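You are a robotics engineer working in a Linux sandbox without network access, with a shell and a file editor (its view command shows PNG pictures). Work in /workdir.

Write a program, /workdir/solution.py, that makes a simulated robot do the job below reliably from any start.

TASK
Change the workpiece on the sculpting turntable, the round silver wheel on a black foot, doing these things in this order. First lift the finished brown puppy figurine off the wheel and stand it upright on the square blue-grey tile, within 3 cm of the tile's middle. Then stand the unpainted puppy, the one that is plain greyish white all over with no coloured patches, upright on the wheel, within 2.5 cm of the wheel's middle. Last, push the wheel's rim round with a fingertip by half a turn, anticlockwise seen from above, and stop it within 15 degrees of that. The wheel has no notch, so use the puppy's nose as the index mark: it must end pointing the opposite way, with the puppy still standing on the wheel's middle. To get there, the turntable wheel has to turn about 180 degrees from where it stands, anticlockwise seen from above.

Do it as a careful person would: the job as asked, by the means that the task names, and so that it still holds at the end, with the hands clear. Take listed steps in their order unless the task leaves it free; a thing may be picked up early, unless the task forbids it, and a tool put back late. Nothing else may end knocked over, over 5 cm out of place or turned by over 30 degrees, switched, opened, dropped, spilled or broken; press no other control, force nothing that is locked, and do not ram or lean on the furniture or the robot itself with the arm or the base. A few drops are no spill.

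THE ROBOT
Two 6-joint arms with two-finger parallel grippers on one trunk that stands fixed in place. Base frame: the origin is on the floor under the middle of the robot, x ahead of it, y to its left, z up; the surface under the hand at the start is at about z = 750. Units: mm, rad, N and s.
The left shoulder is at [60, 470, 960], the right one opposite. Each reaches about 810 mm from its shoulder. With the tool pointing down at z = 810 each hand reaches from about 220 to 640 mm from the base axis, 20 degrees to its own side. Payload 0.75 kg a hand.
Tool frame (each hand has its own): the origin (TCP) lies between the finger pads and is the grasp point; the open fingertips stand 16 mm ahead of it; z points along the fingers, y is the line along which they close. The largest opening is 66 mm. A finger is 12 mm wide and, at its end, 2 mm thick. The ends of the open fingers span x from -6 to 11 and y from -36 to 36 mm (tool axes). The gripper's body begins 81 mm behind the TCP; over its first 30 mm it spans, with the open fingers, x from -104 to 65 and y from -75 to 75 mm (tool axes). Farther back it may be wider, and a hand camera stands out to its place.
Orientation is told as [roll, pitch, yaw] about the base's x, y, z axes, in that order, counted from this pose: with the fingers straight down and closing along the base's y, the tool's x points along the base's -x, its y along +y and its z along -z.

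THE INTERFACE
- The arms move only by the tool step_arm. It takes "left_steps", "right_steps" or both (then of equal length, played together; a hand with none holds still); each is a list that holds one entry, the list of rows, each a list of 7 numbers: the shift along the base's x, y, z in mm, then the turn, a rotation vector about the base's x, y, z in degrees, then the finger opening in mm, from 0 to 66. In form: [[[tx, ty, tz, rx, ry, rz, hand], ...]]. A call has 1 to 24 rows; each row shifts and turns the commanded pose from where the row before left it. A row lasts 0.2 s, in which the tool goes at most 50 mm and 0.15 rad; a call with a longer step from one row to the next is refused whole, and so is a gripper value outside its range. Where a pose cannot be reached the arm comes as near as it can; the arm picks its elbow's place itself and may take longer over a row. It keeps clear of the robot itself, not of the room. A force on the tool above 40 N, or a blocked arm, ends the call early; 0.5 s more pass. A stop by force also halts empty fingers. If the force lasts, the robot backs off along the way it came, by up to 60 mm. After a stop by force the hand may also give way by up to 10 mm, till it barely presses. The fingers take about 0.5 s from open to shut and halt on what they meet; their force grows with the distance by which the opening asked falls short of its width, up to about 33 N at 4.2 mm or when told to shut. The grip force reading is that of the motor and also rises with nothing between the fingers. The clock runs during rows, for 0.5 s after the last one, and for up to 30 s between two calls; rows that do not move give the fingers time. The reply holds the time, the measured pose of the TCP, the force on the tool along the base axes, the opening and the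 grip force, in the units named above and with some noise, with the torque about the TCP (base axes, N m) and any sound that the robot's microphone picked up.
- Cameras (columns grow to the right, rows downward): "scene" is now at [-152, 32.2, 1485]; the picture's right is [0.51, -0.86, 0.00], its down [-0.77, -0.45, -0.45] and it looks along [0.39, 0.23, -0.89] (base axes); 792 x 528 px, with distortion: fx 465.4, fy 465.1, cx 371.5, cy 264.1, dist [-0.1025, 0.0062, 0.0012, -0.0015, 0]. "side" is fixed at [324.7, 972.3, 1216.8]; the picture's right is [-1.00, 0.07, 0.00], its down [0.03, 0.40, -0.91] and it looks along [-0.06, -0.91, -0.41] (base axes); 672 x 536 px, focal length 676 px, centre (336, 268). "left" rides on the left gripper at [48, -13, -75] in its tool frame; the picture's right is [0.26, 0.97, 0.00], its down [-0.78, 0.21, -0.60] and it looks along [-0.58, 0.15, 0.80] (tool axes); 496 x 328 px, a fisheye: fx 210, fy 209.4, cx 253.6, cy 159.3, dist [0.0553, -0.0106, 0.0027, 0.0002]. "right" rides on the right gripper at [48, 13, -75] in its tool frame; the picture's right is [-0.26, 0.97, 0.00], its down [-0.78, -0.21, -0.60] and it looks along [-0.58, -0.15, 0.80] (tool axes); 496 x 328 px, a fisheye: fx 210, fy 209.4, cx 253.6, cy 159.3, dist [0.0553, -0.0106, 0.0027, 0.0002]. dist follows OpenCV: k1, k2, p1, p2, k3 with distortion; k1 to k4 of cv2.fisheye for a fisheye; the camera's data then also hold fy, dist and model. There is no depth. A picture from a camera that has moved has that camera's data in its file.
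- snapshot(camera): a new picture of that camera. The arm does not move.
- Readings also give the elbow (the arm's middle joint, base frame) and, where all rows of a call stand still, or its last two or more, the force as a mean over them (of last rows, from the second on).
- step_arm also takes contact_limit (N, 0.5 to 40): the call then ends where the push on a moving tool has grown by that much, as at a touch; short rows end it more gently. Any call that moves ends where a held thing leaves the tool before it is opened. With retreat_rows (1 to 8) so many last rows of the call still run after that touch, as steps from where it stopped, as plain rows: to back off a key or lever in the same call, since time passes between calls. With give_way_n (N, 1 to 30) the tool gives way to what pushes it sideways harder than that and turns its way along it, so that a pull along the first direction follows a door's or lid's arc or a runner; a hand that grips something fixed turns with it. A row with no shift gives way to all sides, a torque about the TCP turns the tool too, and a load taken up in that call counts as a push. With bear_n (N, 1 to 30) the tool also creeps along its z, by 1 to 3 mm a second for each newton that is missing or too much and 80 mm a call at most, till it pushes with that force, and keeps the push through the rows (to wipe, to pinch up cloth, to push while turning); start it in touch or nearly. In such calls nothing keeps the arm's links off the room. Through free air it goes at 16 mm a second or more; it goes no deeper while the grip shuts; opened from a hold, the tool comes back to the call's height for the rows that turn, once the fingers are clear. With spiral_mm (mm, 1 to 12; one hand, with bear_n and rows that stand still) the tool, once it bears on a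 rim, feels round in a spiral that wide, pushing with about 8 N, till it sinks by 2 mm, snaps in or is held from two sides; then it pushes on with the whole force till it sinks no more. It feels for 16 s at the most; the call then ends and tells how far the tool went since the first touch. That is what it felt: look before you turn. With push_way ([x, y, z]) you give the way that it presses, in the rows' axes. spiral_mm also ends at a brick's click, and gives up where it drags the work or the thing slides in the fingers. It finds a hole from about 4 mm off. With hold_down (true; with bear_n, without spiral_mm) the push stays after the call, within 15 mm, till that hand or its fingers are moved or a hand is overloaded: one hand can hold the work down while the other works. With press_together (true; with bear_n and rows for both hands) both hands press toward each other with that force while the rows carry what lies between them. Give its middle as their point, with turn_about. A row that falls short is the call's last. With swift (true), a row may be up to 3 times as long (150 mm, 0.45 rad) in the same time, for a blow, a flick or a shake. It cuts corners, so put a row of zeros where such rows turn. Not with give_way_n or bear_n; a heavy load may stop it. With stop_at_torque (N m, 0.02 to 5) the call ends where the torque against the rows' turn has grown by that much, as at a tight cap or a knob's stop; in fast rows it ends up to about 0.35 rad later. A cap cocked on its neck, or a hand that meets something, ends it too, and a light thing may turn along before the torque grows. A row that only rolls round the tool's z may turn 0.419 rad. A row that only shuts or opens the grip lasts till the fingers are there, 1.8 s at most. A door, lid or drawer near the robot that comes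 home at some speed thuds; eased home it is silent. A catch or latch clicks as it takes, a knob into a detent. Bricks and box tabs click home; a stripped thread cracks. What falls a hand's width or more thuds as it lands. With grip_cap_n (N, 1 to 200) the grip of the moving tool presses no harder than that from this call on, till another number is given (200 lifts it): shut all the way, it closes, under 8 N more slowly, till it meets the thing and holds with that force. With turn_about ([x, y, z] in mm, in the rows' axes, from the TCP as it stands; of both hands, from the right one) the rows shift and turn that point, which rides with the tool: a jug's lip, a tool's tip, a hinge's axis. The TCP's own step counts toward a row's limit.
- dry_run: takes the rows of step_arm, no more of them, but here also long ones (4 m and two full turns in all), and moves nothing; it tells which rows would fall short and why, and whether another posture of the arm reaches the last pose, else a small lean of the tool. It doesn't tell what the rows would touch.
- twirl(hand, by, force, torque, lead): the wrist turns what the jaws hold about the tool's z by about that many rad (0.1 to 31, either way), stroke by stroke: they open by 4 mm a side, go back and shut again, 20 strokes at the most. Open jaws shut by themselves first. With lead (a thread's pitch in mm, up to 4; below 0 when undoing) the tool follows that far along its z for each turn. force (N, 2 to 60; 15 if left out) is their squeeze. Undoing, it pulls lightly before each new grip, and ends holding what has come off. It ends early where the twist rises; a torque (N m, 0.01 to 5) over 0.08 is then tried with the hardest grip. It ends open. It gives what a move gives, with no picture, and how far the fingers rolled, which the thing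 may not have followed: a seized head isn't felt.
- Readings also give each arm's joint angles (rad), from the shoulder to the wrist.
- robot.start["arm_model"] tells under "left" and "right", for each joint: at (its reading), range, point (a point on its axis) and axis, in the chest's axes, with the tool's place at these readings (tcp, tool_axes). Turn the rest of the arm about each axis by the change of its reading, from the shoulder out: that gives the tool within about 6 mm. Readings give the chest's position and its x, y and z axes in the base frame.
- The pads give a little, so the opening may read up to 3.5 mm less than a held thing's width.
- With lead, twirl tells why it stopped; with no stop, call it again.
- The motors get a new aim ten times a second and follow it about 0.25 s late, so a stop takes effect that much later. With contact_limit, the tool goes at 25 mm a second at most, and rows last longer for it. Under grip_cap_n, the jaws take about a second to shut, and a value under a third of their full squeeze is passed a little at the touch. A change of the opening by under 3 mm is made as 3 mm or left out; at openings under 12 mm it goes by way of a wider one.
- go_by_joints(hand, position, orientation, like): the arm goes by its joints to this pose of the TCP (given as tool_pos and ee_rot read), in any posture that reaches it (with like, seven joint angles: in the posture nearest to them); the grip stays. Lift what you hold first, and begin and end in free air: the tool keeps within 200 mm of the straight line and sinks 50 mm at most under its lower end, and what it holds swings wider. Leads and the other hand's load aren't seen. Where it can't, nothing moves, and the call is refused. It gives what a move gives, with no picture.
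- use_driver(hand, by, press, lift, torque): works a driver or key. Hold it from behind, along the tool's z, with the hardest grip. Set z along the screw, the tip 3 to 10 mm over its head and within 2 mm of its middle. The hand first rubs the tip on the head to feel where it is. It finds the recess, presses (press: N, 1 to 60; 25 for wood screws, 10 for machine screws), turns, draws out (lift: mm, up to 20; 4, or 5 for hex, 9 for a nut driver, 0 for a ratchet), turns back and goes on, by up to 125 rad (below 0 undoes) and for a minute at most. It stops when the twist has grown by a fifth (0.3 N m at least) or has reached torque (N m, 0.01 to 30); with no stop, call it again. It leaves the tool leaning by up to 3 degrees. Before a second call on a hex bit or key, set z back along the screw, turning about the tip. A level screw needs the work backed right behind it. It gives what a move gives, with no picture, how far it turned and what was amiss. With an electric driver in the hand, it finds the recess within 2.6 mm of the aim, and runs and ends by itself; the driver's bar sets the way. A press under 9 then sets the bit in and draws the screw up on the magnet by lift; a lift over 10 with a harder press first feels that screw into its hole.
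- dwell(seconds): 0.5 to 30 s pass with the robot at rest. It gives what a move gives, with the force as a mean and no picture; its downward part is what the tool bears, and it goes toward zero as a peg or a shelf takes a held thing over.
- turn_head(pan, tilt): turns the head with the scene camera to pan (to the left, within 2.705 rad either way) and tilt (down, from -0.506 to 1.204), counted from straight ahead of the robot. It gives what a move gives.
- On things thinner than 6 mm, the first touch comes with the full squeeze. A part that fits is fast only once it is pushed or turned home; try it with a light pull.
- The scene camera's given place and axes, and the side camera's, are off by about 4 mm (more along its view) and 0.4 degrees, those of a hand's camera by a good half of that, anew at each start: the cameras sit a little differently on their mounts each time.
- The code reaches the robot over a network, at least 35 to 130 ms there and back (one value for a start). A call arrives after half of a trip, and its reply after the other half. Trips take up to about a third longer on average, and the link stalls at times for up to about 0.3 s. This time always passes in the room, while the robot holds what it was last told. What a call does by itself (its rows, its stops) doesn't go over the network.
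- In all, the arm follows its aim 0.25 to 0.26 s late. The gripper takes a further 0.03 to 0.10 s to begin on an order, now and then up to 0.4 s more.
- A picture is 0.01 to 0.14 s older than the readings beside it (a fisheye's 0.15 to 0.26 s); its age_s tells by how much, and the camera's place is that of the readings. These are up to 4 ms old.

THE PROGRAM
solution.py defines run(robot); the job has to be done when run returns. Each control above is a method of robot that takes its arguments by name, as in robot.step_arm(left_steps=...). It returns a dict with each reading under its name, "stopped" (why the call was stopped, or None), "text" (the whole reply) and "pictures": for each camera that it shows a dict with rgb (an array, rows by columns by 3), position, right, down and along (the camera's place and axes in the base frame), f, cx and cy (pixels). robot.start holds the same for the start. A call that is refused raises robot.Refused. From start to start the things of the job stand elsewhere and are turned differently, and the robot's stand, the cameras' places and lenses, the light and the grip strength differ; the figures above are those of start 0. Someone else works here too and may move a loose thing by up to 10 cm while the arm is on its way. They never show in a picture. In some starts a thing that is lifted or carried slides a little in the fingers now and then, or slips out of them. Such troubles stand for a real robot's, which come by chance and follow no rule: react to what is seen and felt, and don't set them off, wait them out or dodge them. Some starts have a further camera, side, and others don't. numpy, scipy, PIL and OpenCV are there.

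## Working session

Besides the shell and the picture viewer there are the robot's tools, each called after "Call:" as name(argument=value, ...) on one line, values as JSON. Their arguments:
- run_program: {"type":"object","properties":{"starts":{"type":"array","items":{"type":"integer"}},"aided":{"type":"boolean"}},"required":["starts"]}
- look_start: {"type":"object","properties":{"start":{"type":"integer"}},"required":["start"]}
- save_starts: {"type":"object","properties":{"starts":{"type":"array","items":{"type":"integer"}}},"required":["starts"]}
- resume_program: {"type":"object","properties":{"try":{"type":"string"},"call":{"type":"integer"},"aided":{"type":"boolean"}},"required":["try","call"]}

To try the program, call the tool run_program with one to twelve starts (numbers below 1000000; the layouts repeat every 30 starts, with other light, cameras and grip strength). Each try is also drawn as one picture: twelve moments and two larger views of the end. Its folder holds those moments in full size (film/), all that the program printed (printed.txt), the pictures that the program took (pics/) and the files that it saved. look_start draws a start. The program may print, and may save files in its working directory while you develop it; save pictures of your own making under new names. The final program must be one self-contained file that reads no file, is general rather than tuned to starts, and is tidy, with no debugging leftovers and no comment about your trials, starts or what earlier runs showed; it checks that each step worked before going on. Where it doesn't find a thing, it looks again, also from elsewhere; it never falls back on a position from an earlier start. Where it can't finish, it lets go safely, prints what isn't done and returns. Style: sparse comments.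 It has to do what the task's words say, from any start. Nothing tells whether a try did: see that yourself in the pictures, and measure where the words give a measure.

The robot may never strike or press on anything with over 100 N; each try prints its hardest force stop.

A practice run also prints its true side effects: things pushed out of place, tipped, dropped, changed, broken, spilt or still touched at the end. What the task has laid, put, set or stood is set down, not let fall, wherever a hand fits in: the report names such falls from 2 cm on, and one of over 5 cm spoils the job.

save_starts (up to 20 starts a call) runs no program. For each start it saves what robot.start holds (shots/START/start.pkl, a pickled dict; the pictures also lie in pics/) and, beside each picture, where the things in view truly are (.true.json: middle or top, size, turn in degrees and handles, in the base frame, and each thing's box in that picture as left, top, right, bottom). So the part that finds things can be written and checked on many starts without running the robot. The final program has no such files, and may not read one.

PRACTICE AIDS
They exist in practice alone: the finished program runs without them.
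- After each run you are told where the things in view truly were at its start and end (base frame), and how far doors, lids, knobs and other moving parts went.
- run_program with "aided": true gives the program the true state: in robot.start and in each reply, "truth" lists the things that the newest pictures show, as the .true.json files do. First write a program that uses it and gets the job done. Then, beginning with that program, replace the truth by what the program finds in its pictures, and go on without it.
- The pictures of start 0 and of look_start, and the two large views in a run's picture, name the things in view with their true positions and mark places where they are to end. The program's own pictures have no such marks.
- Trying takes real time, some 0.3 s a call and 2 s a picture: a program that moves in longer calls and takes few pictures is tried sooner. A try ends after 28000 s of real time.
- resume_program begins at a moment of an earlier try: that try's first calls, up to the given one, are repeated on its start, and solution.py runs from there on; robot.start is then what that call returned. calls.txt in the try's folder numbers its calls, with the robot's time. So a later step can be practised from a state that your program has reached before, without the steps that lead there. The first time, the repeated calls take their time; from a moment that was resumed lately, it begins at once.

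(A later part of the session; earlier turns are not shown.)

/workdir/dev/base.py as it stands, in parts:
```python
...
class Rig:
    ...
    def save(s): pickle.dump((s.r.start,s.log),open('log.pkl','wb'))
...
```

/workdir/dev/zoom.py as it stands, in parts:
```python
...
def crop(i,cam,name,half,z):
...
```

Call:
run_program(starts=[20010,20041,20073,20104,20136,20167,20199,20232,20263,20296,20329,20361], aided=false)

```text
start 20010: the program ran to its end; ended at 298 s after 187 calls; force stops 0; side effects: none; picture: runs/030_start20010/film.png
truly, at the start (base frame, mm): brown puppy figurine middle [368.0, 50.0, 817.0], turned 90.0 degrees; grey work tile middle [293.0, 374.0, 753.0], turned 52.0 degrees; unpainted puppy figurine middle [276.0, -108.0, 776.0], turned -67.0 degrees; sculpting turntable top [370.0, 50.0, 791.0], turned 90.0 degrees; turntable wheel middle [370.0, 50.0, 786.0], turned to 0.0 degrees (shut 0.0, open 360.0); sculpting turntable middle [370.0, 50.0, 765.0], turned 90.0 degrees; steel tool cup middle [470.0, 405.0, 795.0], turned 90.0 degrees; clay berry pot middle [563.0, -28.0, 775.0], turned 170.0 degrees; clay pebble pot middle [569.0, -84.0, 775.0], turned 130.0 degrees; checked drying tray middle [560.0, -40.0, 754.0], turned 90.0 degrees; clay flower pot middle [575.0, -140.0, 775.0], turned 90.0 degrees; crumpled tissue middle [582.0, 376.0, 760.0]; black saucepan middle [705.0, 179.0, 817.0], turned -36.0 degrees; white tile middle [638.0, 222.0, 755.0], turned 93.0 degrees; white clay disc middle [598.0, 433.0, 754.0]; peach clay ball middle [562.0, 510.0, 765.0]
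truly, at the end (base frame, mm): brown puppy figurine middle [294.0, 380.0, 782.0], turned 61.0 degrees; grey work tile middle [293.0, 374.0, 753.0], turned 52.0 degrees; unpainted puppy figurine middle [370.0, 49.0, 817.0], turned 62.0 degrees; sculpting turntable top [370.0, 50.0, 791.0], turned -92.0 degrees; turntable wheel middle [370.0, 50.0, 786.0], turned to 178.4 degrees (shut 0.0, open 360.0); steel tool cup middle [470.0, 405.0, 795.0], turned 90.0 degrees; peach clay ball middle [562.0, 510.0, 765.0]; crumpled tissue middle [582.0, 376.0, 760.0]; small wire coil middle [564.0, 508.0, 755.0], turned 90.0 degrees; patterned mug middle [470.0, 663.0, 797.0], turned 150.0 degrees; white clay disc middle [598.0, 433.0, 754.0]; short pink modelling tool middle [644.0, 512.0, 754.0], turned 96.0 degrees; yellow paint dish middle [645.0, -310.0, 756.0], turned 90.0 degrees; long-nose pliers handle middle [624.0, 593.0, 755.0], turned to -0.0 degrees (shut 0.0, open 14.0); clay flower pot middle [575.0, -140.0, 775.0], turned 90.0 degrees; pink paint dish middle [645.0, -235.0, 756.0], turned 90.0 degrees
truly, parts that move: turntable wheel turns from 0 (shut) to 360 (open) degrees: 0 at the start, -2 to 178.4 on the way, 178.4 at the end; long-nose pliers handle turns from 0 (shut) to 14 (open) degrees: -0 at the start, -0 to -0 on the way, -0 at the end
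Done.

start 20041: the program ran to its end; ended at 314 s after 198 calls; force stops 0; side effects: none; picture: runs/030_start20041/film.png
truly, at the start (base frame, mm): brown puppy figurine middle [418.0, -50.0, 817.0], turned 90.0 degrees; grey work tile middle [381.0, 121.0, 753.0], turned -93.0 degrees; unpainted puppy figurine middle [298.0, -178.0, 776.0], turned 160.0 degrees; sculpting turntable top [420.0, -50.0, 791.0], turned 90.0 degrees; turntable wheel middle [420.0, -50.0, 786.0], turned to 0.0 degrees (shut 0.0, open 360.0); clay flower pot middle [625.0, -240.0, 775.0], turned 90.0 degrees; sculpting turntable middle [420.0, -50.0, 765.0], turned 90.0 degrees; clay pebble pot middle [619.0, -184.0, 775.0], turned 130.0 degrees; clay berry pot middle [613.0, -128.0, 775.0], turned 170.0 degrees; checked drying tray middle [610.0, -140.0, 754.0], turned 90.0 degrees; pink paint dish middle [695.0, -335.0, 756.0], turned 90.0 degrees; yellow paint dish middle [695.0, -410.0, 756.0], turned 90.0 degrees; steel tool cup middle [520.0, 305.0, 795.0], turned 90.0 degrees
truly, at the end (base frame, mm): brown puppy figurine middle [377.0, 119.0, 782.0], turned -179.0 degrees; grey work tile middle [381.0, 121.0, 753.0], turned -93.0 degrees; unpainted puppy figurine middle [421.0, -52.0, 817.0], turned 43.0 degrees; sculpting turntable top [420.0, -50.0, 791.0], turned -93.0 degrees; turntable wheel middle [420.0, -50.0, 786.0], turned to 177.2 degrees (shut 0.0, open 360.0); steel tool cup middle [520.0, 305.0, 795.0], turned 90.0 degrees; patterned mug middle [520.0, 563.0, 797.0], turned 150.0 degrees; peach clay ball middle [612.0, 410.0, 765.0]; small wire coil middle [614.0, 408.0, 755.0], turned 90.0 degrees; yellow clay punch middle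 [623.0, 478.0, 763.0], turned 90.0 degrees; red clay punch middle [628.0, 466.0, 763.0], turned 90.0 degrees; small clear box middle [625.0, 472.0, 759.0], turned 125.0 degrees; clay flower pot middle [625.0, -240.0, 775.0], turned 90.0 degrees; white clay disc middle [648.0, 333.0, 754.0]; crumpled tissue middle [632.0, 276.0, 760.0]; long-nose pliers handle middle [674.0, 493.0, 755.0], turned to -0.0 degrees (shut 0.0, open 14.0)
truly, parts that move: turntable wheel turns from 0 (shut) to 360 (open) degrees: 0 at the start, -0.1 to 177.2 on the way, 177.2 at the end; long-nose pliers handle turns from 0 (shut) to 14 (open) degrees: -0 at the start, -0 to -0 on the way, -0 at the end
Done.

start 20073: the program ran to its end; ended at 290 s after 184 calls; force stops 0; side effects: none; picture: runs/030_start20073/film.png
truly, at the start (base frame, mm): brown puppy figurine middle [418.0, 50.0, 817.0], turned 90.0 degrees; grey work tile middle [408.0, 230.0, 753.0], turned -163.0 degrees; unpainted puppy figurine middle [383.0, -182.0, 776.0], turned -125.0 degrees; sculpting turntable top [420.0, 50.0, 791.0], turned 90.0 degrees; turntable wheel middle [420.0, 50.0, 786.0], turned to 0.0 degrees (shut 0.0, open 360.0); steel tool cup middle [520.0, 405.0, 795.0], turned 90.0 degrees; sculpting turntable middle [420.0, 50.0, 765.0], turned 90.0 degrees; crumpled tissue middle [632.0, 376.0, 760.0]; clay pebble pot middle [619.0, -84.0, 775.0], turned 130.0 degrees; clay flower pot middle [625.0, -140.0, 775.0], turned 90.0 degrees; clay berry pot middle [613.0, -28.0, 775.0], turned 170.0 degrees; black saucepan middle [755.0, 179.0, 817.0], turned -36.0 degrees; white tile middle [688.0, 222.0, 755.0], turned 93.0 degrees; checked drying tray middle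 [610.0, -40.0, 754.0], turned 90.0 degrees; white clay disc middle [648.0, 433.0, 754.0]; peach clay ball middle [612.0, 510.0, 765.0]
truly, at the end (base frame, mm): brown puppy figurine middle [404.0, 232.0, 782.0], turned -165.0 degrees; grey work tile middle [408.0, 230.0, 753.0], turned -163.0 degrees; unpainted puppy figurine middle [421.0, 51.0, 817.0], turned 56.0 degrees; sculpting turntable top [420.0, 50.0, 791.0], turned -95.0 degrees; turntable wheel middle [420.0, 50.0, 786.0], turned to 174.8 degrees (shut 0.0, open 360.0); steel tool cup middle [520.0, 405.0, 795.0], turned 90.0 degrees; patterned mug middle [520.0, 663.0, 797.0], turned 150.0 degrees; peach clay ball middle [612.0, 510.0, 765.0]; small wire coil middle [614.0, 508.0, 755.0], turned 90.0 degrees; crumpled tissue middle [632.0, 376.0, 760.0]; white clay disc middle [648.0, 433.0, 754.0]; short pink modelling tool middle [694.0, 512.0, 754.0], turned 96.0 degrees; long-nose pliers handle middle [674.0, 593.0, 755.0], turned to -0.0 degrees (shut 0.0, open 14.0); sculpting turntable middle [420.0, 50.0, 765.0], turned 90.0 degrees
truly, parts that move: turntable wheel turns from 0 (shut) to 360 (open) degrees: 0 at the start, -2.5 to 174.8 on the way, 174.8 at the end; long-nose pliers handle turns from 0 (shut) to 14 (open) degrees: -0 at the start, -0 to -0 on the way, -0 at the end
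Done.

start 20104: the program ran to its end; ended at 305 s after 185 calls; force stops 0; side effects: none; picture: runs/030_start20104/film.png
truly, at the start (base frame, mm): brown puppy figurine middle [368.0, 0.0, 817.0], turned 90.0 degrees; grey work tile middle [343.0, 162.0, 753.0], turned 159.0 degrees; unpainted puppy figurine middle [295.0, -214.0, 776.0], turned -110.0 degrees; sculpting turntable top [370.0, 0.0, 791.0], turned 90.0 degrees; turntable wheel middle [370.0, 0.0, 786.0], turned to 0.0 degrees (shut 0.0, open 360.0); sculpting turntable middle [370.0, 0.0, 765.0], turned 90.0 degrees; steel tool cup middle [470.0, 355.0, 795.0], turned 90.0 degrees; clay pebble pot middle [569.0, -134.0, 775.0], turned 130.0 degrees; clay berry pot middle [563.0, -78.0, 775.0], turned 170.0 degrees; clay flower pot middle [575.0, -190.0, 775.0], turned 90.0 degrees; checked drying tray middle [560.0, -90.0, 754.0], turned 90.0 degrees; crumpled tissue middle [582.0, 326.0, 760.0]; black saucepan middle [705.0, 129.0, 817.0], turned -36.0 degrees; white tile middle [638.0, 172.0, 755.0], turned 93.0 degrees; white clay disc middle [598.0, 383.0, 754.0]
truly, at the end (base frame, mm): brown puppy figurine middle [345.0, 158.0, 782.0], turned -178.0 degrees; grey work tile middle [343.0, 162.0, 753.0], turned 159.0 degrees; unpainted puppy figurine middle [369.0, -1.0, 817.0], turned 59.0 degrees; sculpting turntable top [370.0, 0.0, 791.0], turned -95.0 degrees; turntable wheel middle [370.0, 0.0, 786.0], turned to 175.0 degrees (shut 0.0, open 360.0); steel tool cup middle [470.0, 355.0, 795.0], turned 90.0 degrees; patterned mug middle [470.0, 613.0, 797.0], turned 150.0 degrees; peach clay ball middle [562.0, 460.0, 765.0]; small wire coil middle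 [564.0, 458.0, 755.0], turned 90.0 degrees; red clay punch middle [578.0, 516.0, 763.0], turned 90.0 degrees; yellow clay punch middle [573.0, 528.0, 763.0], turned 90.0 degrees; crumpled tissue middle [582.0, 326.0, 760.0]; small clear box middle [575.0, 522.0, 759.0], turned 125.0 degrees; white clay disc middle [598.0, 383.0, 754.0]; short pink modelling tool middle [644.0, 462.0, 754.0], turned 96.0 degrees; long-nose pliers handle middle [624.0, 543.0, 755.0], turned to -0.0 degrees (shut 0.0, open 14.0)
truly, parts that move: turntable wheel turns from 0 (shut) to 360 (open) degrees: 0 at the start, -1.7 to 175 on the way, 175 at the end; long-nose pliers handle turns from 0 (shut) to 14 (open) degrees: -0 at the start, -0 to -0 on the way, -0 at the end
Done.

start 20136: the program ran to its end; ended at 370 s after 231 calls; force stops 0; side effects: none; picture: runs/030_start20136/film.png
truly, at the start (base frame, mm): brown puppy figurine middle [368.0, 0.0, 817.0], turned 90.0 degrees; grey work tile middle [272.0, 238.0, 753.0], turned 165.0 degrees; unpainted puppy figurine middle [280.0, -217.0, 776.0], turned 142.0 degrees; sculpting turntable top [370.0, 0.0, 791.0], turned 90.0 degrees; turntable wheel middle [370.0, 0.0, 786.0], turned to 0.0 degrees (shut 0.0, open 360.0); sculpting turntable middle [370.0, 0.0, 765.0], turned 90.0 degrees; steel tool cup middle [470.0, 355.0, 795.0], turned 90.0 degrees; clay pebble pot middle [569.0, -134.0, 775.0], turned 130.0 degrees; clay berry pot middle [563.0, -78.0, 775.0], turned 170.0 degrees; clay flower pot middle [575.0, -190.0, 775.0], turned 90.0 degrees; checked drying tray middle [560.0, -90.0, 754.0], turned 90.0 degrees; black saucepan middle [705.0, 129.0, 817.0], turned -36.0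 degrees; crumpled tissue middle [582.0, 326.0, 760.0]; white tile middle [638.0, 172.0, 755.0], turned 93.0 degrees
truly, at the end (base frame, mm): brown puppy figurine middle [276.0, 240.0, 782.0], turned 59.0 degrees; grey work tile middle [272.0, 238.0, 753.0], turned 165.0 degrees; unpainted puppy figurine middle [368.0, -1.0, 817.0], turned -116.0 degrees; sculpting turntable top [370.0, 0.0, 791.0], turned -92.0 degrees; turntable wheel middle [370.0, 0.0, 786.0], turned to 177.6 degrees (shut 0.0, open 360.0); steel tool cup middle [470.0, 355.0, 795.0], turned 90.0 degrees; patterned mug middle [470.0, 614.0, 797.0], turned 150.0 degrees; peach clay ball middle [562.0, 461.0, 765.0]; small wire coil middle [564.0, 458.0, 755.0], turned 90.0 degrees; yellow clay punch middle [572.0, 528.0, 763.0], turned 90.0 degrees; red clay punch middle [577.0, 516.0, 763.0], turned 90.0 degrees; crumpled tissue middle [582.0, 326.0, 760.0]; white clay disc middle [598.0, 383.0, 754.0]; short pink modelling tool middle [644.0, 462.0, 754.0], turned 96.0 degrees; long-nose pliers handle middle [624.0, 544.0, 755.0], turned to -0.0 degrees (shut 0.0, open 14.0); yellow paint dish middle [645.0, -360.0, 756.0], turned 90.0 degrees
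truly, parts that move: turntable wheel turns from 0 (shut) to 360 (open) degrees: 0 at the start, -2.7 to 177.6 on the way, 177.6 at the end; long-nose pliers handle turns from 0 (shut) to 14 (open) degrees: -0 at the start, -0 to -0 on the way, -0 at the end
Done.

start 20167: the program ran to its end; ended at 298 s after 183 calls; force stops 0; side effects: none; picture: runs/030_start20167/film.png
truly, at the start (base frame, mm): brown puppy figurine middle [368.0, 50.0, 817.0], turned 90.0 degrees; grey work tile middle [300.0, 272.0, 753.0], turned -30.0 degrees; unpainted puppy figurine middle [289.0, -174.0, 776.0], turned 136.0 degrees; sculpting turntable top [370.0, 50.0, 791.0], turned 90.0 degrees; turntable wheel middle [370.0, 50.0, 786.0], turned to 0.0 degrees (shut 0.0, open 360.0); steel tool cup middle [470.0, 405.0, 795.0], turned 90.0 degrees; sculpting turntable middle [370.0, 50.0, 765.0], turned 90.0 degrees; crumpled tissue middle [582.0, 376.0, 760.0]; black saucepan middle [705.0, 179.0, 817.0], turned -36.0 degrees; white tile middle [638.0, 222.0, 755.0], turned 93.0 degrees; white clay disc middle [598.0, 433.0, 754.0]; clay berry pot middle [563.0, -28.0, 775.0], turned 170.0 degrees; clay pebble pot middle [569.0, -84.0, 775.0], turned 130.0 degrees; clay flower pot middle [575.0, -140.0, 775.0], turned 90.0 degrees; checked drying tray middle [560.0, -40.0, 754.0], turned 90.0 degrees; peach clay ball middle [562.0, 510.0, 765.0]
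truly, at the end (base frame, mm): brown puppy figurine middle [298.0, 276.0, 782.0], turned 61.0 degrees; grey work tile middle [300.0, 272.0, 753.0], turned -30.0 degrees; unpainted puppy figurine middle [371.0, 49.0, 817.0], turned -121.0 degrees; sculpting turntable top [370.0, 49.0, 791.0], turned -91.0 degrees; turntable wheel middle [370.0, 49.0, 786.0], turned to 178.9 degrees (shut 0.0, open 360.0); steel tool cup middle [470.0, 405.0, 795.0], turned 90.0 degrees; peach clay ball middle [562.0, 510.0, 765.0]; patterned mug middle [470.0, 663.0, 797.0], turned 150.0 degrees; small wire coil middle [564.0, 508.0, 755.0], turned 90.0 degrees; crumpled tissue middle [582.0, 376.0, 760.0]; white clay disc middle [598.0, 433.0, 754.0]; short pink modelling tool middle [644.0, 512.0, 754.0], turned 96.0 degrees; yellow paint dish middle [645.0, -310.0, 756.0], turned 90.0 degrees; long-nose pliers handle middle [624.0, 593.0, 755.0], turned to -0.0 degrees (shut 0.0, open 14.0); clay flower pot middle [575.0, -140.0, 775.0], turned 90.0 degrees; pink paint dish middle [645.0, -235.0, 756.0], turned 90.0 degrees
truly, parts that move: turntable wheel turns from 0 (shut) to 360 (open) degrees: 0 at the start, -2.2 to 178.9 on the way, 178.9 at the end; long-nose pliers handle turns from 0 (shut) to 14 (open) degrees: -0 at the start, -0 to -0 on the way, -0 at the end
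Done.

start 20199: the program ran to its end; ended at 311 s after 191 calls; force stops 0; side effects: none; picture: runs/030_start20199/film.png
truly, at the start (base frame, mm): brown puppy figurine middle [418.0, -50.0, 817.0], turned 90.0 degrees; grey work tile middle [360.0, 157.0, 753.0], turned 13.0 degrees; unpainted puppy figurine middle [311.0, -107.0, 776.0], turned -118.0 degrees; sculpting turntable top [420.0, -50.0, 791.0], turned 90.0 degrees; turntable wheel middle [420.0, -50.0, 786.0], turned to 0.0 degrees (shut 0.0, open 360.0); sculpting turntable middle [420.0, -50.0, 765.0], turned 90.0 degrees; steel tool cup middle [520.0, 305.0, 795.0], turned 90.0 degrees; clay berry pot middle [613.0, -128.0, 775.0], turned 170.0 degrees; clay pebble pot middle [619.0, -184.0, 775.0], turned 130.0 degrees; checked drying tray middle [610.0, -140.0, 754.0], turned 90.0 degrees; clay flower pot middle [625.0, -240.0, 775.0], turned 90.0 degrees; crumpled tissue middle [632.0, 276.0, 760.0]; black saucepan middle [755.0, 79.0, 817.0], turned -36.0 degrees; white tile middle [688.0, 122.0, 755.0], turned 93.0 degrees
truly, at the end (base frame, mm): brown puppy figurine middle [363.0, 153.0, 782.0], turned -165.0 degrees; grey work tile middle [360.0, 157.0, 753.0], turned 13.0 degrees; unpainted puppy figurine middle [420.0, -50.0, 817.0], turned 49.0 degrees; sculpting turntable top [420.0, -50.0, 791.0], turned -89.0 degrees; turntable wheel middle [420.0, -50.0, 786.0], turned to 180.9 degrees (shut 0.0, open 360.0); steel tool cup middle [520.0, 305.0, 795.0], turned 90.0 degrees; patterned mug middle [520.0, 563.0, 797.0], turned 150.0 degrees; peach clay ball middle [612.0, 410.0, 765.0]; small wire coil middle [614.0, 408.0, 755.0], turned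 90.0 degrees; yellow clay punch middle [623.0, 478.0, 763.0], turned 90.0 degrees; red clay punch middle [628.0, 466.0, 763.0], turned 90.0 degrees; small clear box middle [625.0, 472.0, 759.0], turned 125.0 degrees; white clay disc middle [648.0, 333.0, 754.0]; crumpled tissue middle [632.0, 276.0, 760.0]; clay flower pot middle [625.0, -240.0, 775.0], turned 90.0 degrees; long-nose pliers handle middle [674.0, 493.0, 755.0], turned to -0.0 degrees (shut 0.0, open 14.0)
truly, parts that move: turntable wheel turns from 0 (shut) to 360 (open) degrees: 0 at the start, -1 to 180.9 on the way, 180.9 at the end; long-nose pliers handle turns from 0 (shut) to 14 (open) degrees: -0 at the start, -0 to -0 on the way, -0 at the end
Done.

start 20232: the program ran to its end; ended at 298 s after 189 calls; force stops 0; side effects: none; picture: runs/030_start20232/film.png
truly, at the start (base frame, mm): brown puppy figurine middle [368.0, 0.0, 817.0], turned 90.0 degrees; grey work tile middle [307.0, 301.0, 753.0], turned -109.0 degrees; unpainted puppy figurine middle [359.0, -256.0, 776.0], turned -124.0 degrees; sculpting turntable top [370.0, 0.0, 791.0], turned 90.0 degrees; turntable wheel middle [370.0, 0.0, 786.0], turned to 0.0 degrees (shut 0.0, open 360.0); sculpting turntable middle [370.0, 0.0, 765.0], turned 90.0 degrees; clay pebble pot middle [569.0, -134.0, 775.0], turned 130.0 degrees; clay berry pot middle [563.0, -78.0, 775.0], turned 170.0 degrees; clay flower pot middle [575.0, -190.0, 775.0], turned 90.0 degrees; steel tool cup middle [470.0, 355.0, 795.0], turned 90.0 degrees; checked drying tray middle [560.0, -90.0, 754.0], turned 90.0 degrees; black saucepan middle [705.0, 129.0, 817.0], turned -36.0 degrees; crumpled tissue middle [582.0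, 326.0, 760.0]
truly, at the end (base frame, mm): brown puppy figurine middle [308.0, 308.0, 782.0], turned 60.0 degrees; grey work tile middle [307.0, 301.0, 753.0], turned -109.0 degrees; unpainted puppy figurine middle [371.0, 2.0, 817.0], turned 46.0 degrees; sculpting turntable top [370.0, 0.0, 791.0], turned -92.0 degrees; turntable wheel middle [370.0, 0.0, 786.0], turned to 178.5 degrees (shut 0.0, open 360.0); steel tool cup middle [470.0, 355.0, 795.0], turned 90.0 degrees; patterned mug middle [470.0, 613.0, 797.0], turned 150.0 degrees; peach clay ball middle [562.0, 460.0, 765.0]; small wire coil middle [564.0, 458.0, 755.0], turned 90.0 degrees; yellow clay punch middle [573.0, 528.0, 763.0], turned 90.0 degrees; red clay punch middle [578.0, 516.0, 763.0], turned 90.0 degrees; small clear box middle [575.0, 522.0, 759.0], turned 125.0 degrees; crumpled tissue middle [582.0, 326.0, 760.0]; white clay disc middle [598.0, 383.0, 754.0]; short pink modelling tool middle [644.0, 462.0, 754.0], turned 96.0 degrees; yellow paint dish middle [645.0, -360.0, 756.0], turned 90.0 degrees
truly, parts that move: turntable wheel turns from 0 (shut) to 360 (open) degrees: 0 at the start, -1.1 to 178.5 on the way, 178.5 at the end; long-nose pliers handle turns from 0 (shut) to 14 (open) degrees: -0 at the start, -0 to -0 on the way, -0 at the end
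Done.

start 20263: the program ran to its end; ended at 262 s after 162 calls; force stops 0; side effects: none; picture: runs/030_start20263/film.png
truly, at the start (base frame, mm): brown puppy figurine middle [368.0, -100.0, 817.0], turned 90.0 degrees; grey work tile middle [256.0, 58.0, 753.0], turned 101.0 degrees; unpainted puppy figurine middle [413.0, -302.0, 776.0], turned 8.0 degrees; sculpting turntable top [370.0, -100.0, 791.0], turned 90.0 degrees; turntable wheel middle [370.0, -100.0, 786.0], turned to 0.0 degrees (shut 0.0, open 360.0); sculpting turntable middle [370.0, -100.0, 765.0], turned 90.0 degrees; clay pebble pot middle [569.0, -234.0, 775.0], turned 130.0 degrees; clay berry pot middle [563.0, -178.0, 775.0], turned 170.0 degrees; steel tool cup middle [470.0, 255.0, 795.0], turned 90.0 degrees; clay flower pot middle [575.0, -290.0, 775.0], turned 90.0 degrees; checked drying tray middle [560.0, -190.0, 754.0], turned 90.0 degrees
truly, at the end (base frame, mm): brown puppy figurine middle [257.0, 50.0, 782.0], turned 135.0 degrees; grey work tile middle [256.0, 58.0, 753.0], turned 100.0 degrees; unpainted puppy figurine middle [368.0, -99.0, 817.0], turned -132.0 degrees; sculpting turntable top [370.0, -100.0, 791.0], turned -83.0 degrees; turntable wheel middle [370.0, -100.0, 786.0], turned to 186.6 degrees (shut 0.0, open 360.0); patterned mug middle [470.0, 513.0, 797.0], turned 150.0 degrees; steel tool cup middle [470.0, 255.0, 795.0], turned 90.0 degrees; peach clay ball middle [562.0, 360.0, 765.0]; yellow clay punch middle [573.0, 428.0, 763.0], turned 90.0 degrees; red clay punch middle [578.0, 416.0, 763.0], turned 90.0 degrees; small clear box middle [575.0, 422.0, 759.0], turned 125.0 degrees; small wire coil middle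 [564.0, 358.0, 755.0], turned 90.0 degrees; clay flower pot middle [575.0, -290.0, 775.0], turned 90.0 degrees; clear clay press plate middle [468.0, 675.0, 767.0], turned 98.0 degrees; clay pebble pot middle [569.0, -234.0, 775.0], turned 130.0 degrees; sealed white clay pack middle [582.0, 569.0, 757.0]
truly, parts that move: turntable wheel turns from 0 (shut) to 360 (open) degrees: 0 at the start, 0 to 186.6 on the way, 186.6 at the end; long-nose pliers handle turns from 0 (shut) to 14 (open) degrees: -0 at the start, -0 to -0 on the way, -0 at the end
Looking again: the unpainted puppy is not where it was
Done.

start 20296: the program ran to its end; ended at 283 s after 183 calls; force stops 0; side effects: none; picture: runs/030_start20296/film.png
truly, at the start (base frame, mm): brown puppy figurine middle [368.0, 50.0, 817.0], turned 90.0 degrees; grey work tile middle [436.0, 223.0, 753.0], turned 118.0 degrees; unpainted puppy figurine middle [316.0, -155.0, 776.0], turned -144.0 degrees; sculpting turntable top [370.0, 50.0, 791.0], turned 90.0 degrees; turntable wheel middle [370.0, 50.0, 786.0], turned to 0.0 degrees (shut 0.0, open 360.0); steel tool cup middle [470.0, 405.0, 795.0], turned 90.0 degrees; crumpled tissue middle [582.0, 376.0, 760.0]; white clay disc middle [598.0, 433.0, 754.0]; black saucepan middle [705.0, 179.0, 817.0], turned -36.0 degrees; white tile middle [638.0, 222.0, 755.0], turned 93.0 degrees; sculpting turntable middle [370.0, 50.0, 765.0], turned 90.0 degrees; peach clay ball middle [562.0, 511.0, 765.0]; small wire coil middle [564.0, 508.0, 755.0], turned 90.0 degrees; orange plastic scraper middle [691.0, 368.0, 759.0], turned -167.0 degrees; clay pebble pot middle [569.0, -84.0, 775.0], turned 130.0 degrees;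 spray button middle [749.0, 459.0, 849.0], slid to -0.0 (shut 0.0, open 4.0)
truly, at the end (base frame, mm): brown puppy figurine middle [436.0, 219.0, 782.0], turned -163.0 degrees; grey work tile middle [436.0, 223.0, 753.0], turned 118.0 degrees; unpainted puppy figurine middle [371.0, 49.0, 817.0], turned 60.0 degrees; sculpting turntable top [370.0, 50.0, 791.0], turned -91.0 degrees; turntable wheel middle [370.0, 50.0, 786.0], turned to 178.9 degrees (shut 0.0, open 360.0); steel tool cup middle [470.0, 405.0, 795.0], turned 90.0 degrees; peach clay ball middle [562.0, 511.0, 765.0]; patterned mug middle [470.0, 664.0, 797.0], turned 150.0 degrees; small wire coil middle [564.0, 508.0, 755.0], turned 90.0 degrees; crumpled tissue middle [582.0, 376.0, 760.0]; white clay disc middle [598.0, 433.0, 754.0]; red clay punch middle [577.0, 566.0, 763.0], turned 90.0 degrees; yellow clay punch middle [572.0, 578.0, 763.0], turned 90.0 degrees; small clear box middle [575.0, 572.0, 759.0], turned 125.0 degrees; short pink modelling tool middle [644.0, 512.0, 754.0], turned 96.0 degrees; long-nose pliers handle middle [624.0, 594.0, 755.0], turned to -0.0 degrees (shut 0.0, open 14.0)
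truly, parts that move: turntable wheel turns from 0 (shut) to 360 (open) degrees: 0 at the start, -0.8 to 178.9 on the way, 178.9 at the end; spray button slides from 0 (shut) to 4 (open) mm: -0 at the start, -0 to -0 on the way, -0 at the end; long-nose pliers handle turns from 0 (shut) to 14 (open) degrees: -0 at the start, -0 to -0 on the way, -0 at the end
Done.

start 20329: the program ran to its end; ended at 321 s after 198 calls; force stops 0; side effects: none; picture: runs/030_start20329/film.png
truly, at the start (base frame, mm): brown puppy figurine middle [368.0, -50.0, 817.0], turned 90.0 degrees; grey work tile middle [357.0, 108.0, 753.0], turned 90.0 degrees; unpainted puppy figurine middle [378.0, -262.0, 776.0], turned 31.0 degrees; sculpting turntable top [370.0, -50.0, 791.0], turned 90.0 degrees; turntable wheel middle [370.0, -50.0, 786.0], turned to 0.0 degrees (shut 0.0, open 360.0); clay flower pot middle [575.0, -240.0, 775.0], turned 90.0 degrees; clay pebble pot middle [569.0, -184.0, 775.0], turned 130.0 degrees; pink paint dish middle [645.0, -335.0, 756.0], turned 90.0 degrees; yellow paint dish middle [645.0, -410.0, 756.0], turned 90.0 degrees; clay berry pot middle [563.0, -128.0, 775.0], turned 170.0 degrees; checked drying tray middle [560.0, -140.0, 754.0], turned 90.0 degrees; dried clay plaque middle [750.0, -310.0, 754.0], turned 94.0 degrees; sculpting turntable middle [370.0, -50.0, 765.0], turned 90.0 degrees; sponge middle [740.0, -525.0, 766.0]; pink cloud mould middle [738.0, -122.0, 762.0], turned 90.0 degrees; steel tool cup middle [470.0, 305.0, 795.0], turned 90.0 degrees
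truly, at the end (base frame, mm): brown puppy figurine middle [355.0, 107.0, 782.0], turned 165.0 degrees; grey work tile middle [357.0, 108.0, 753.0], turned 90.0 degrees; unpainted puppy figurine middle [369.0, -51.0, 817.0], turned -116.0 degrees; sculpting turntable top [370.0, -50.0, 791.0], turned -91.0 degrees; turntable wheel middle [370.0, -50.0, 786.0], turned to 179.2 degrees (shut 0.0, open 360.0); steel tool cup middle [470.0, 305.0, 795.0], turned 90.0 degrees; patterned mug middle [470.0, 563.0, 797.0], turned 150.0 degrees; peach clay ball middle [562.0, 410.0, 765.0]; small wire coil middle [564.0, 408.0, 755.0], turned 90.0 degrees; yellow clay punch middle [573.0, 478.0, 763.0], turned 90.0 degrees; red clay punch middle [578.0, 466.0, 763.0], turned 90.0 degrees; small clear box middle [575.0, 472.0, 759.0], turned 125.0 degrees; white clay disc middle [598.0, 333.0, 754.0]; crumpled tissue middle [582.0, 276.0, 760.0]; clay flower pot middle [575.0, -240.0, 775.0], turned 90.0 degrees; long-nose pliers handle middle [624.0, 493.0, 755.0], turned to -0.0 degrees (shut 0.0, open 14.0)
truly, parts that move: turntable wheel turns from 0 (shut) to 360 (open) degrees: 0 at the start, -1.3 to 179.2 on the way, 179.2 at the end; long-nose pliers handle turns from 0 (shut) to 14 (open) degrees: -0 at the start, -0 to -0 on the way, -0 at the end
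Looking again: the unpainted puppy is not where it was
Done.

start 20361: the program ran to its end; ended at 325 s after 203 calls; force stops 0; side effects: none; picture: runs/030_start20361/film.png
truly, at the start (base frame, mm): brown puppy figurine middle [418.0, 50.0, 817.0], turned 90.0 degrees; grey work tile middle [496.0, 270.0, 753.0], turned -25.0 degrees; unpainted puppy figurine middle [411.0, -124.0, 776.0], turned -13.0 degrees; sculpting turntable top [420.0, 50.0, 791.0], turned 90.0 degrees; turntable wheel middle [420.0, 50.0, 786.0], turned to 0.0 degrees (shut 0.0, open 360.0); sculpting turntable middle [420.0, 50.0, 765.0], turned 90.0 degrees; clay berry pot middle [613.0, -28.0, 775.0], turned 170.0 degrees; clay pebble pot middle [619.0, -84.0, 775.0], turned 130.0 degrees; checked drying tray middle [610.0, -40.0, 754.0], turned 90.0 degrees; clay flower pot middle [625.0, -140.0, 775.0], turned 90.0 degrees; steel tool cup middle [520.0, 405.0, 795.0], turned 90.0 degrees; crumpled tissue middle [632.0, 376.0, 760.0]; black saucepan middle [755.0, 179.0, 817.0], turned -36.0 degrees; pink paint dish middle [695.0, -235.0, 756.0], turned 90.0 degrees; white tile middle [688.0, 222.0, 755.0], turned 93.0 degrees
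truly, at the end (base frame, mm): brown puppy figurine middle [496.0, 269.0, 782.0], turned -163.0 degrees; grey work tile middle [496.0, 270.0, 753.0], turned -25.0 degrees; unpainted puppy figurine middle [416.0, 51.0, 817.0], turned -121.0 degrees; sculpting turntable top [420.0, 50.0, 791.0], turned -91.0 degrees; turntable wheel middle [420.0, 50.0, 786.0], turned to 179.3 degrees (shut 0.0, open 360.0); steel tool cup middle [520.0, 405.0, 795.0], turned 90.0 degrees; patterned mug middle [520.0, 663.0, 797.0], turned 150.0 degrees; peach clay ball middle [612.0, 510.0, 765.0]; small wire coil middle [614.0, 508.0, 755.0], turned 90.0 degrees; crumpled tissue middle [632.0, 376.0, 760.0]; white clay disc middle [648.0, 433.0, 754.0]; red clay punch middle [628.0, 566.0, 763.0], turned 90.0 degrees; small clear box middle [625.0, 572.0, 759.0], turned 125.0 degrees; short pink modelling tool middle [694.0, 512.0, 754.0], turned 96.0 degrees; sculpting turntable middle [420.0, 50.0, 765.0], turned 90.0 degrees
truly, parts that move: turntable wheel turns from 0 (shut) to 360 (open) degrees: 0 at the start, -0.9 to 179.3 on the way, 179.3 at the end
Looking again: the brown puppy is not where it was
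Done.
```

```bash
cd /workdir; cmp solution.py runs/030_start20136/solution.py && echo "same file as tested"; grep -cE "pickle|open\(|truth|traceback" solution.py; cd runs/030_start20136; grep -E "turn_head" calls.txt | tr '\n' ';'; python -c "
from PIL import Image, ImageDraw
import glob
fs=sorted(glob.glob('pics/*_scene.png'))[1:]
W=Image.new('RGB',(400*3,240*((len(fs)+2)//3)))
for i,f in enumerate(fs):
    im=Image.open(f).convert('RGB'); w,h=im.size; im=im.crop((w//2-200,h//2-90,w//2+200,h//2+150)); ImageDraw.Draw(im).text((5,5),f[5:8],fill=(255,0,0)); W.paste(im,(400*(i%3),240*(i//3)))
W.save('/workdir/dev/v20136.png')"
```

```text
same file as tested
0
3 8.6 s turn_head;62 100.6 s turn_head;117 189.8 s turn_head;123 205.1 s turn_head;169 268.9 s turn_head;230 369.6 s turn_head;
```

View /workdir/dev/v20136.png

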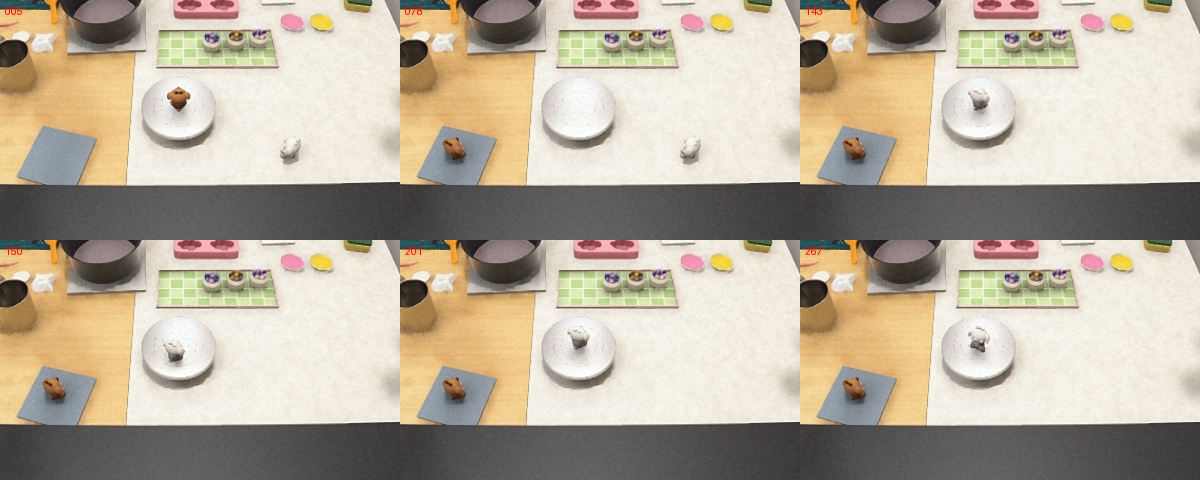

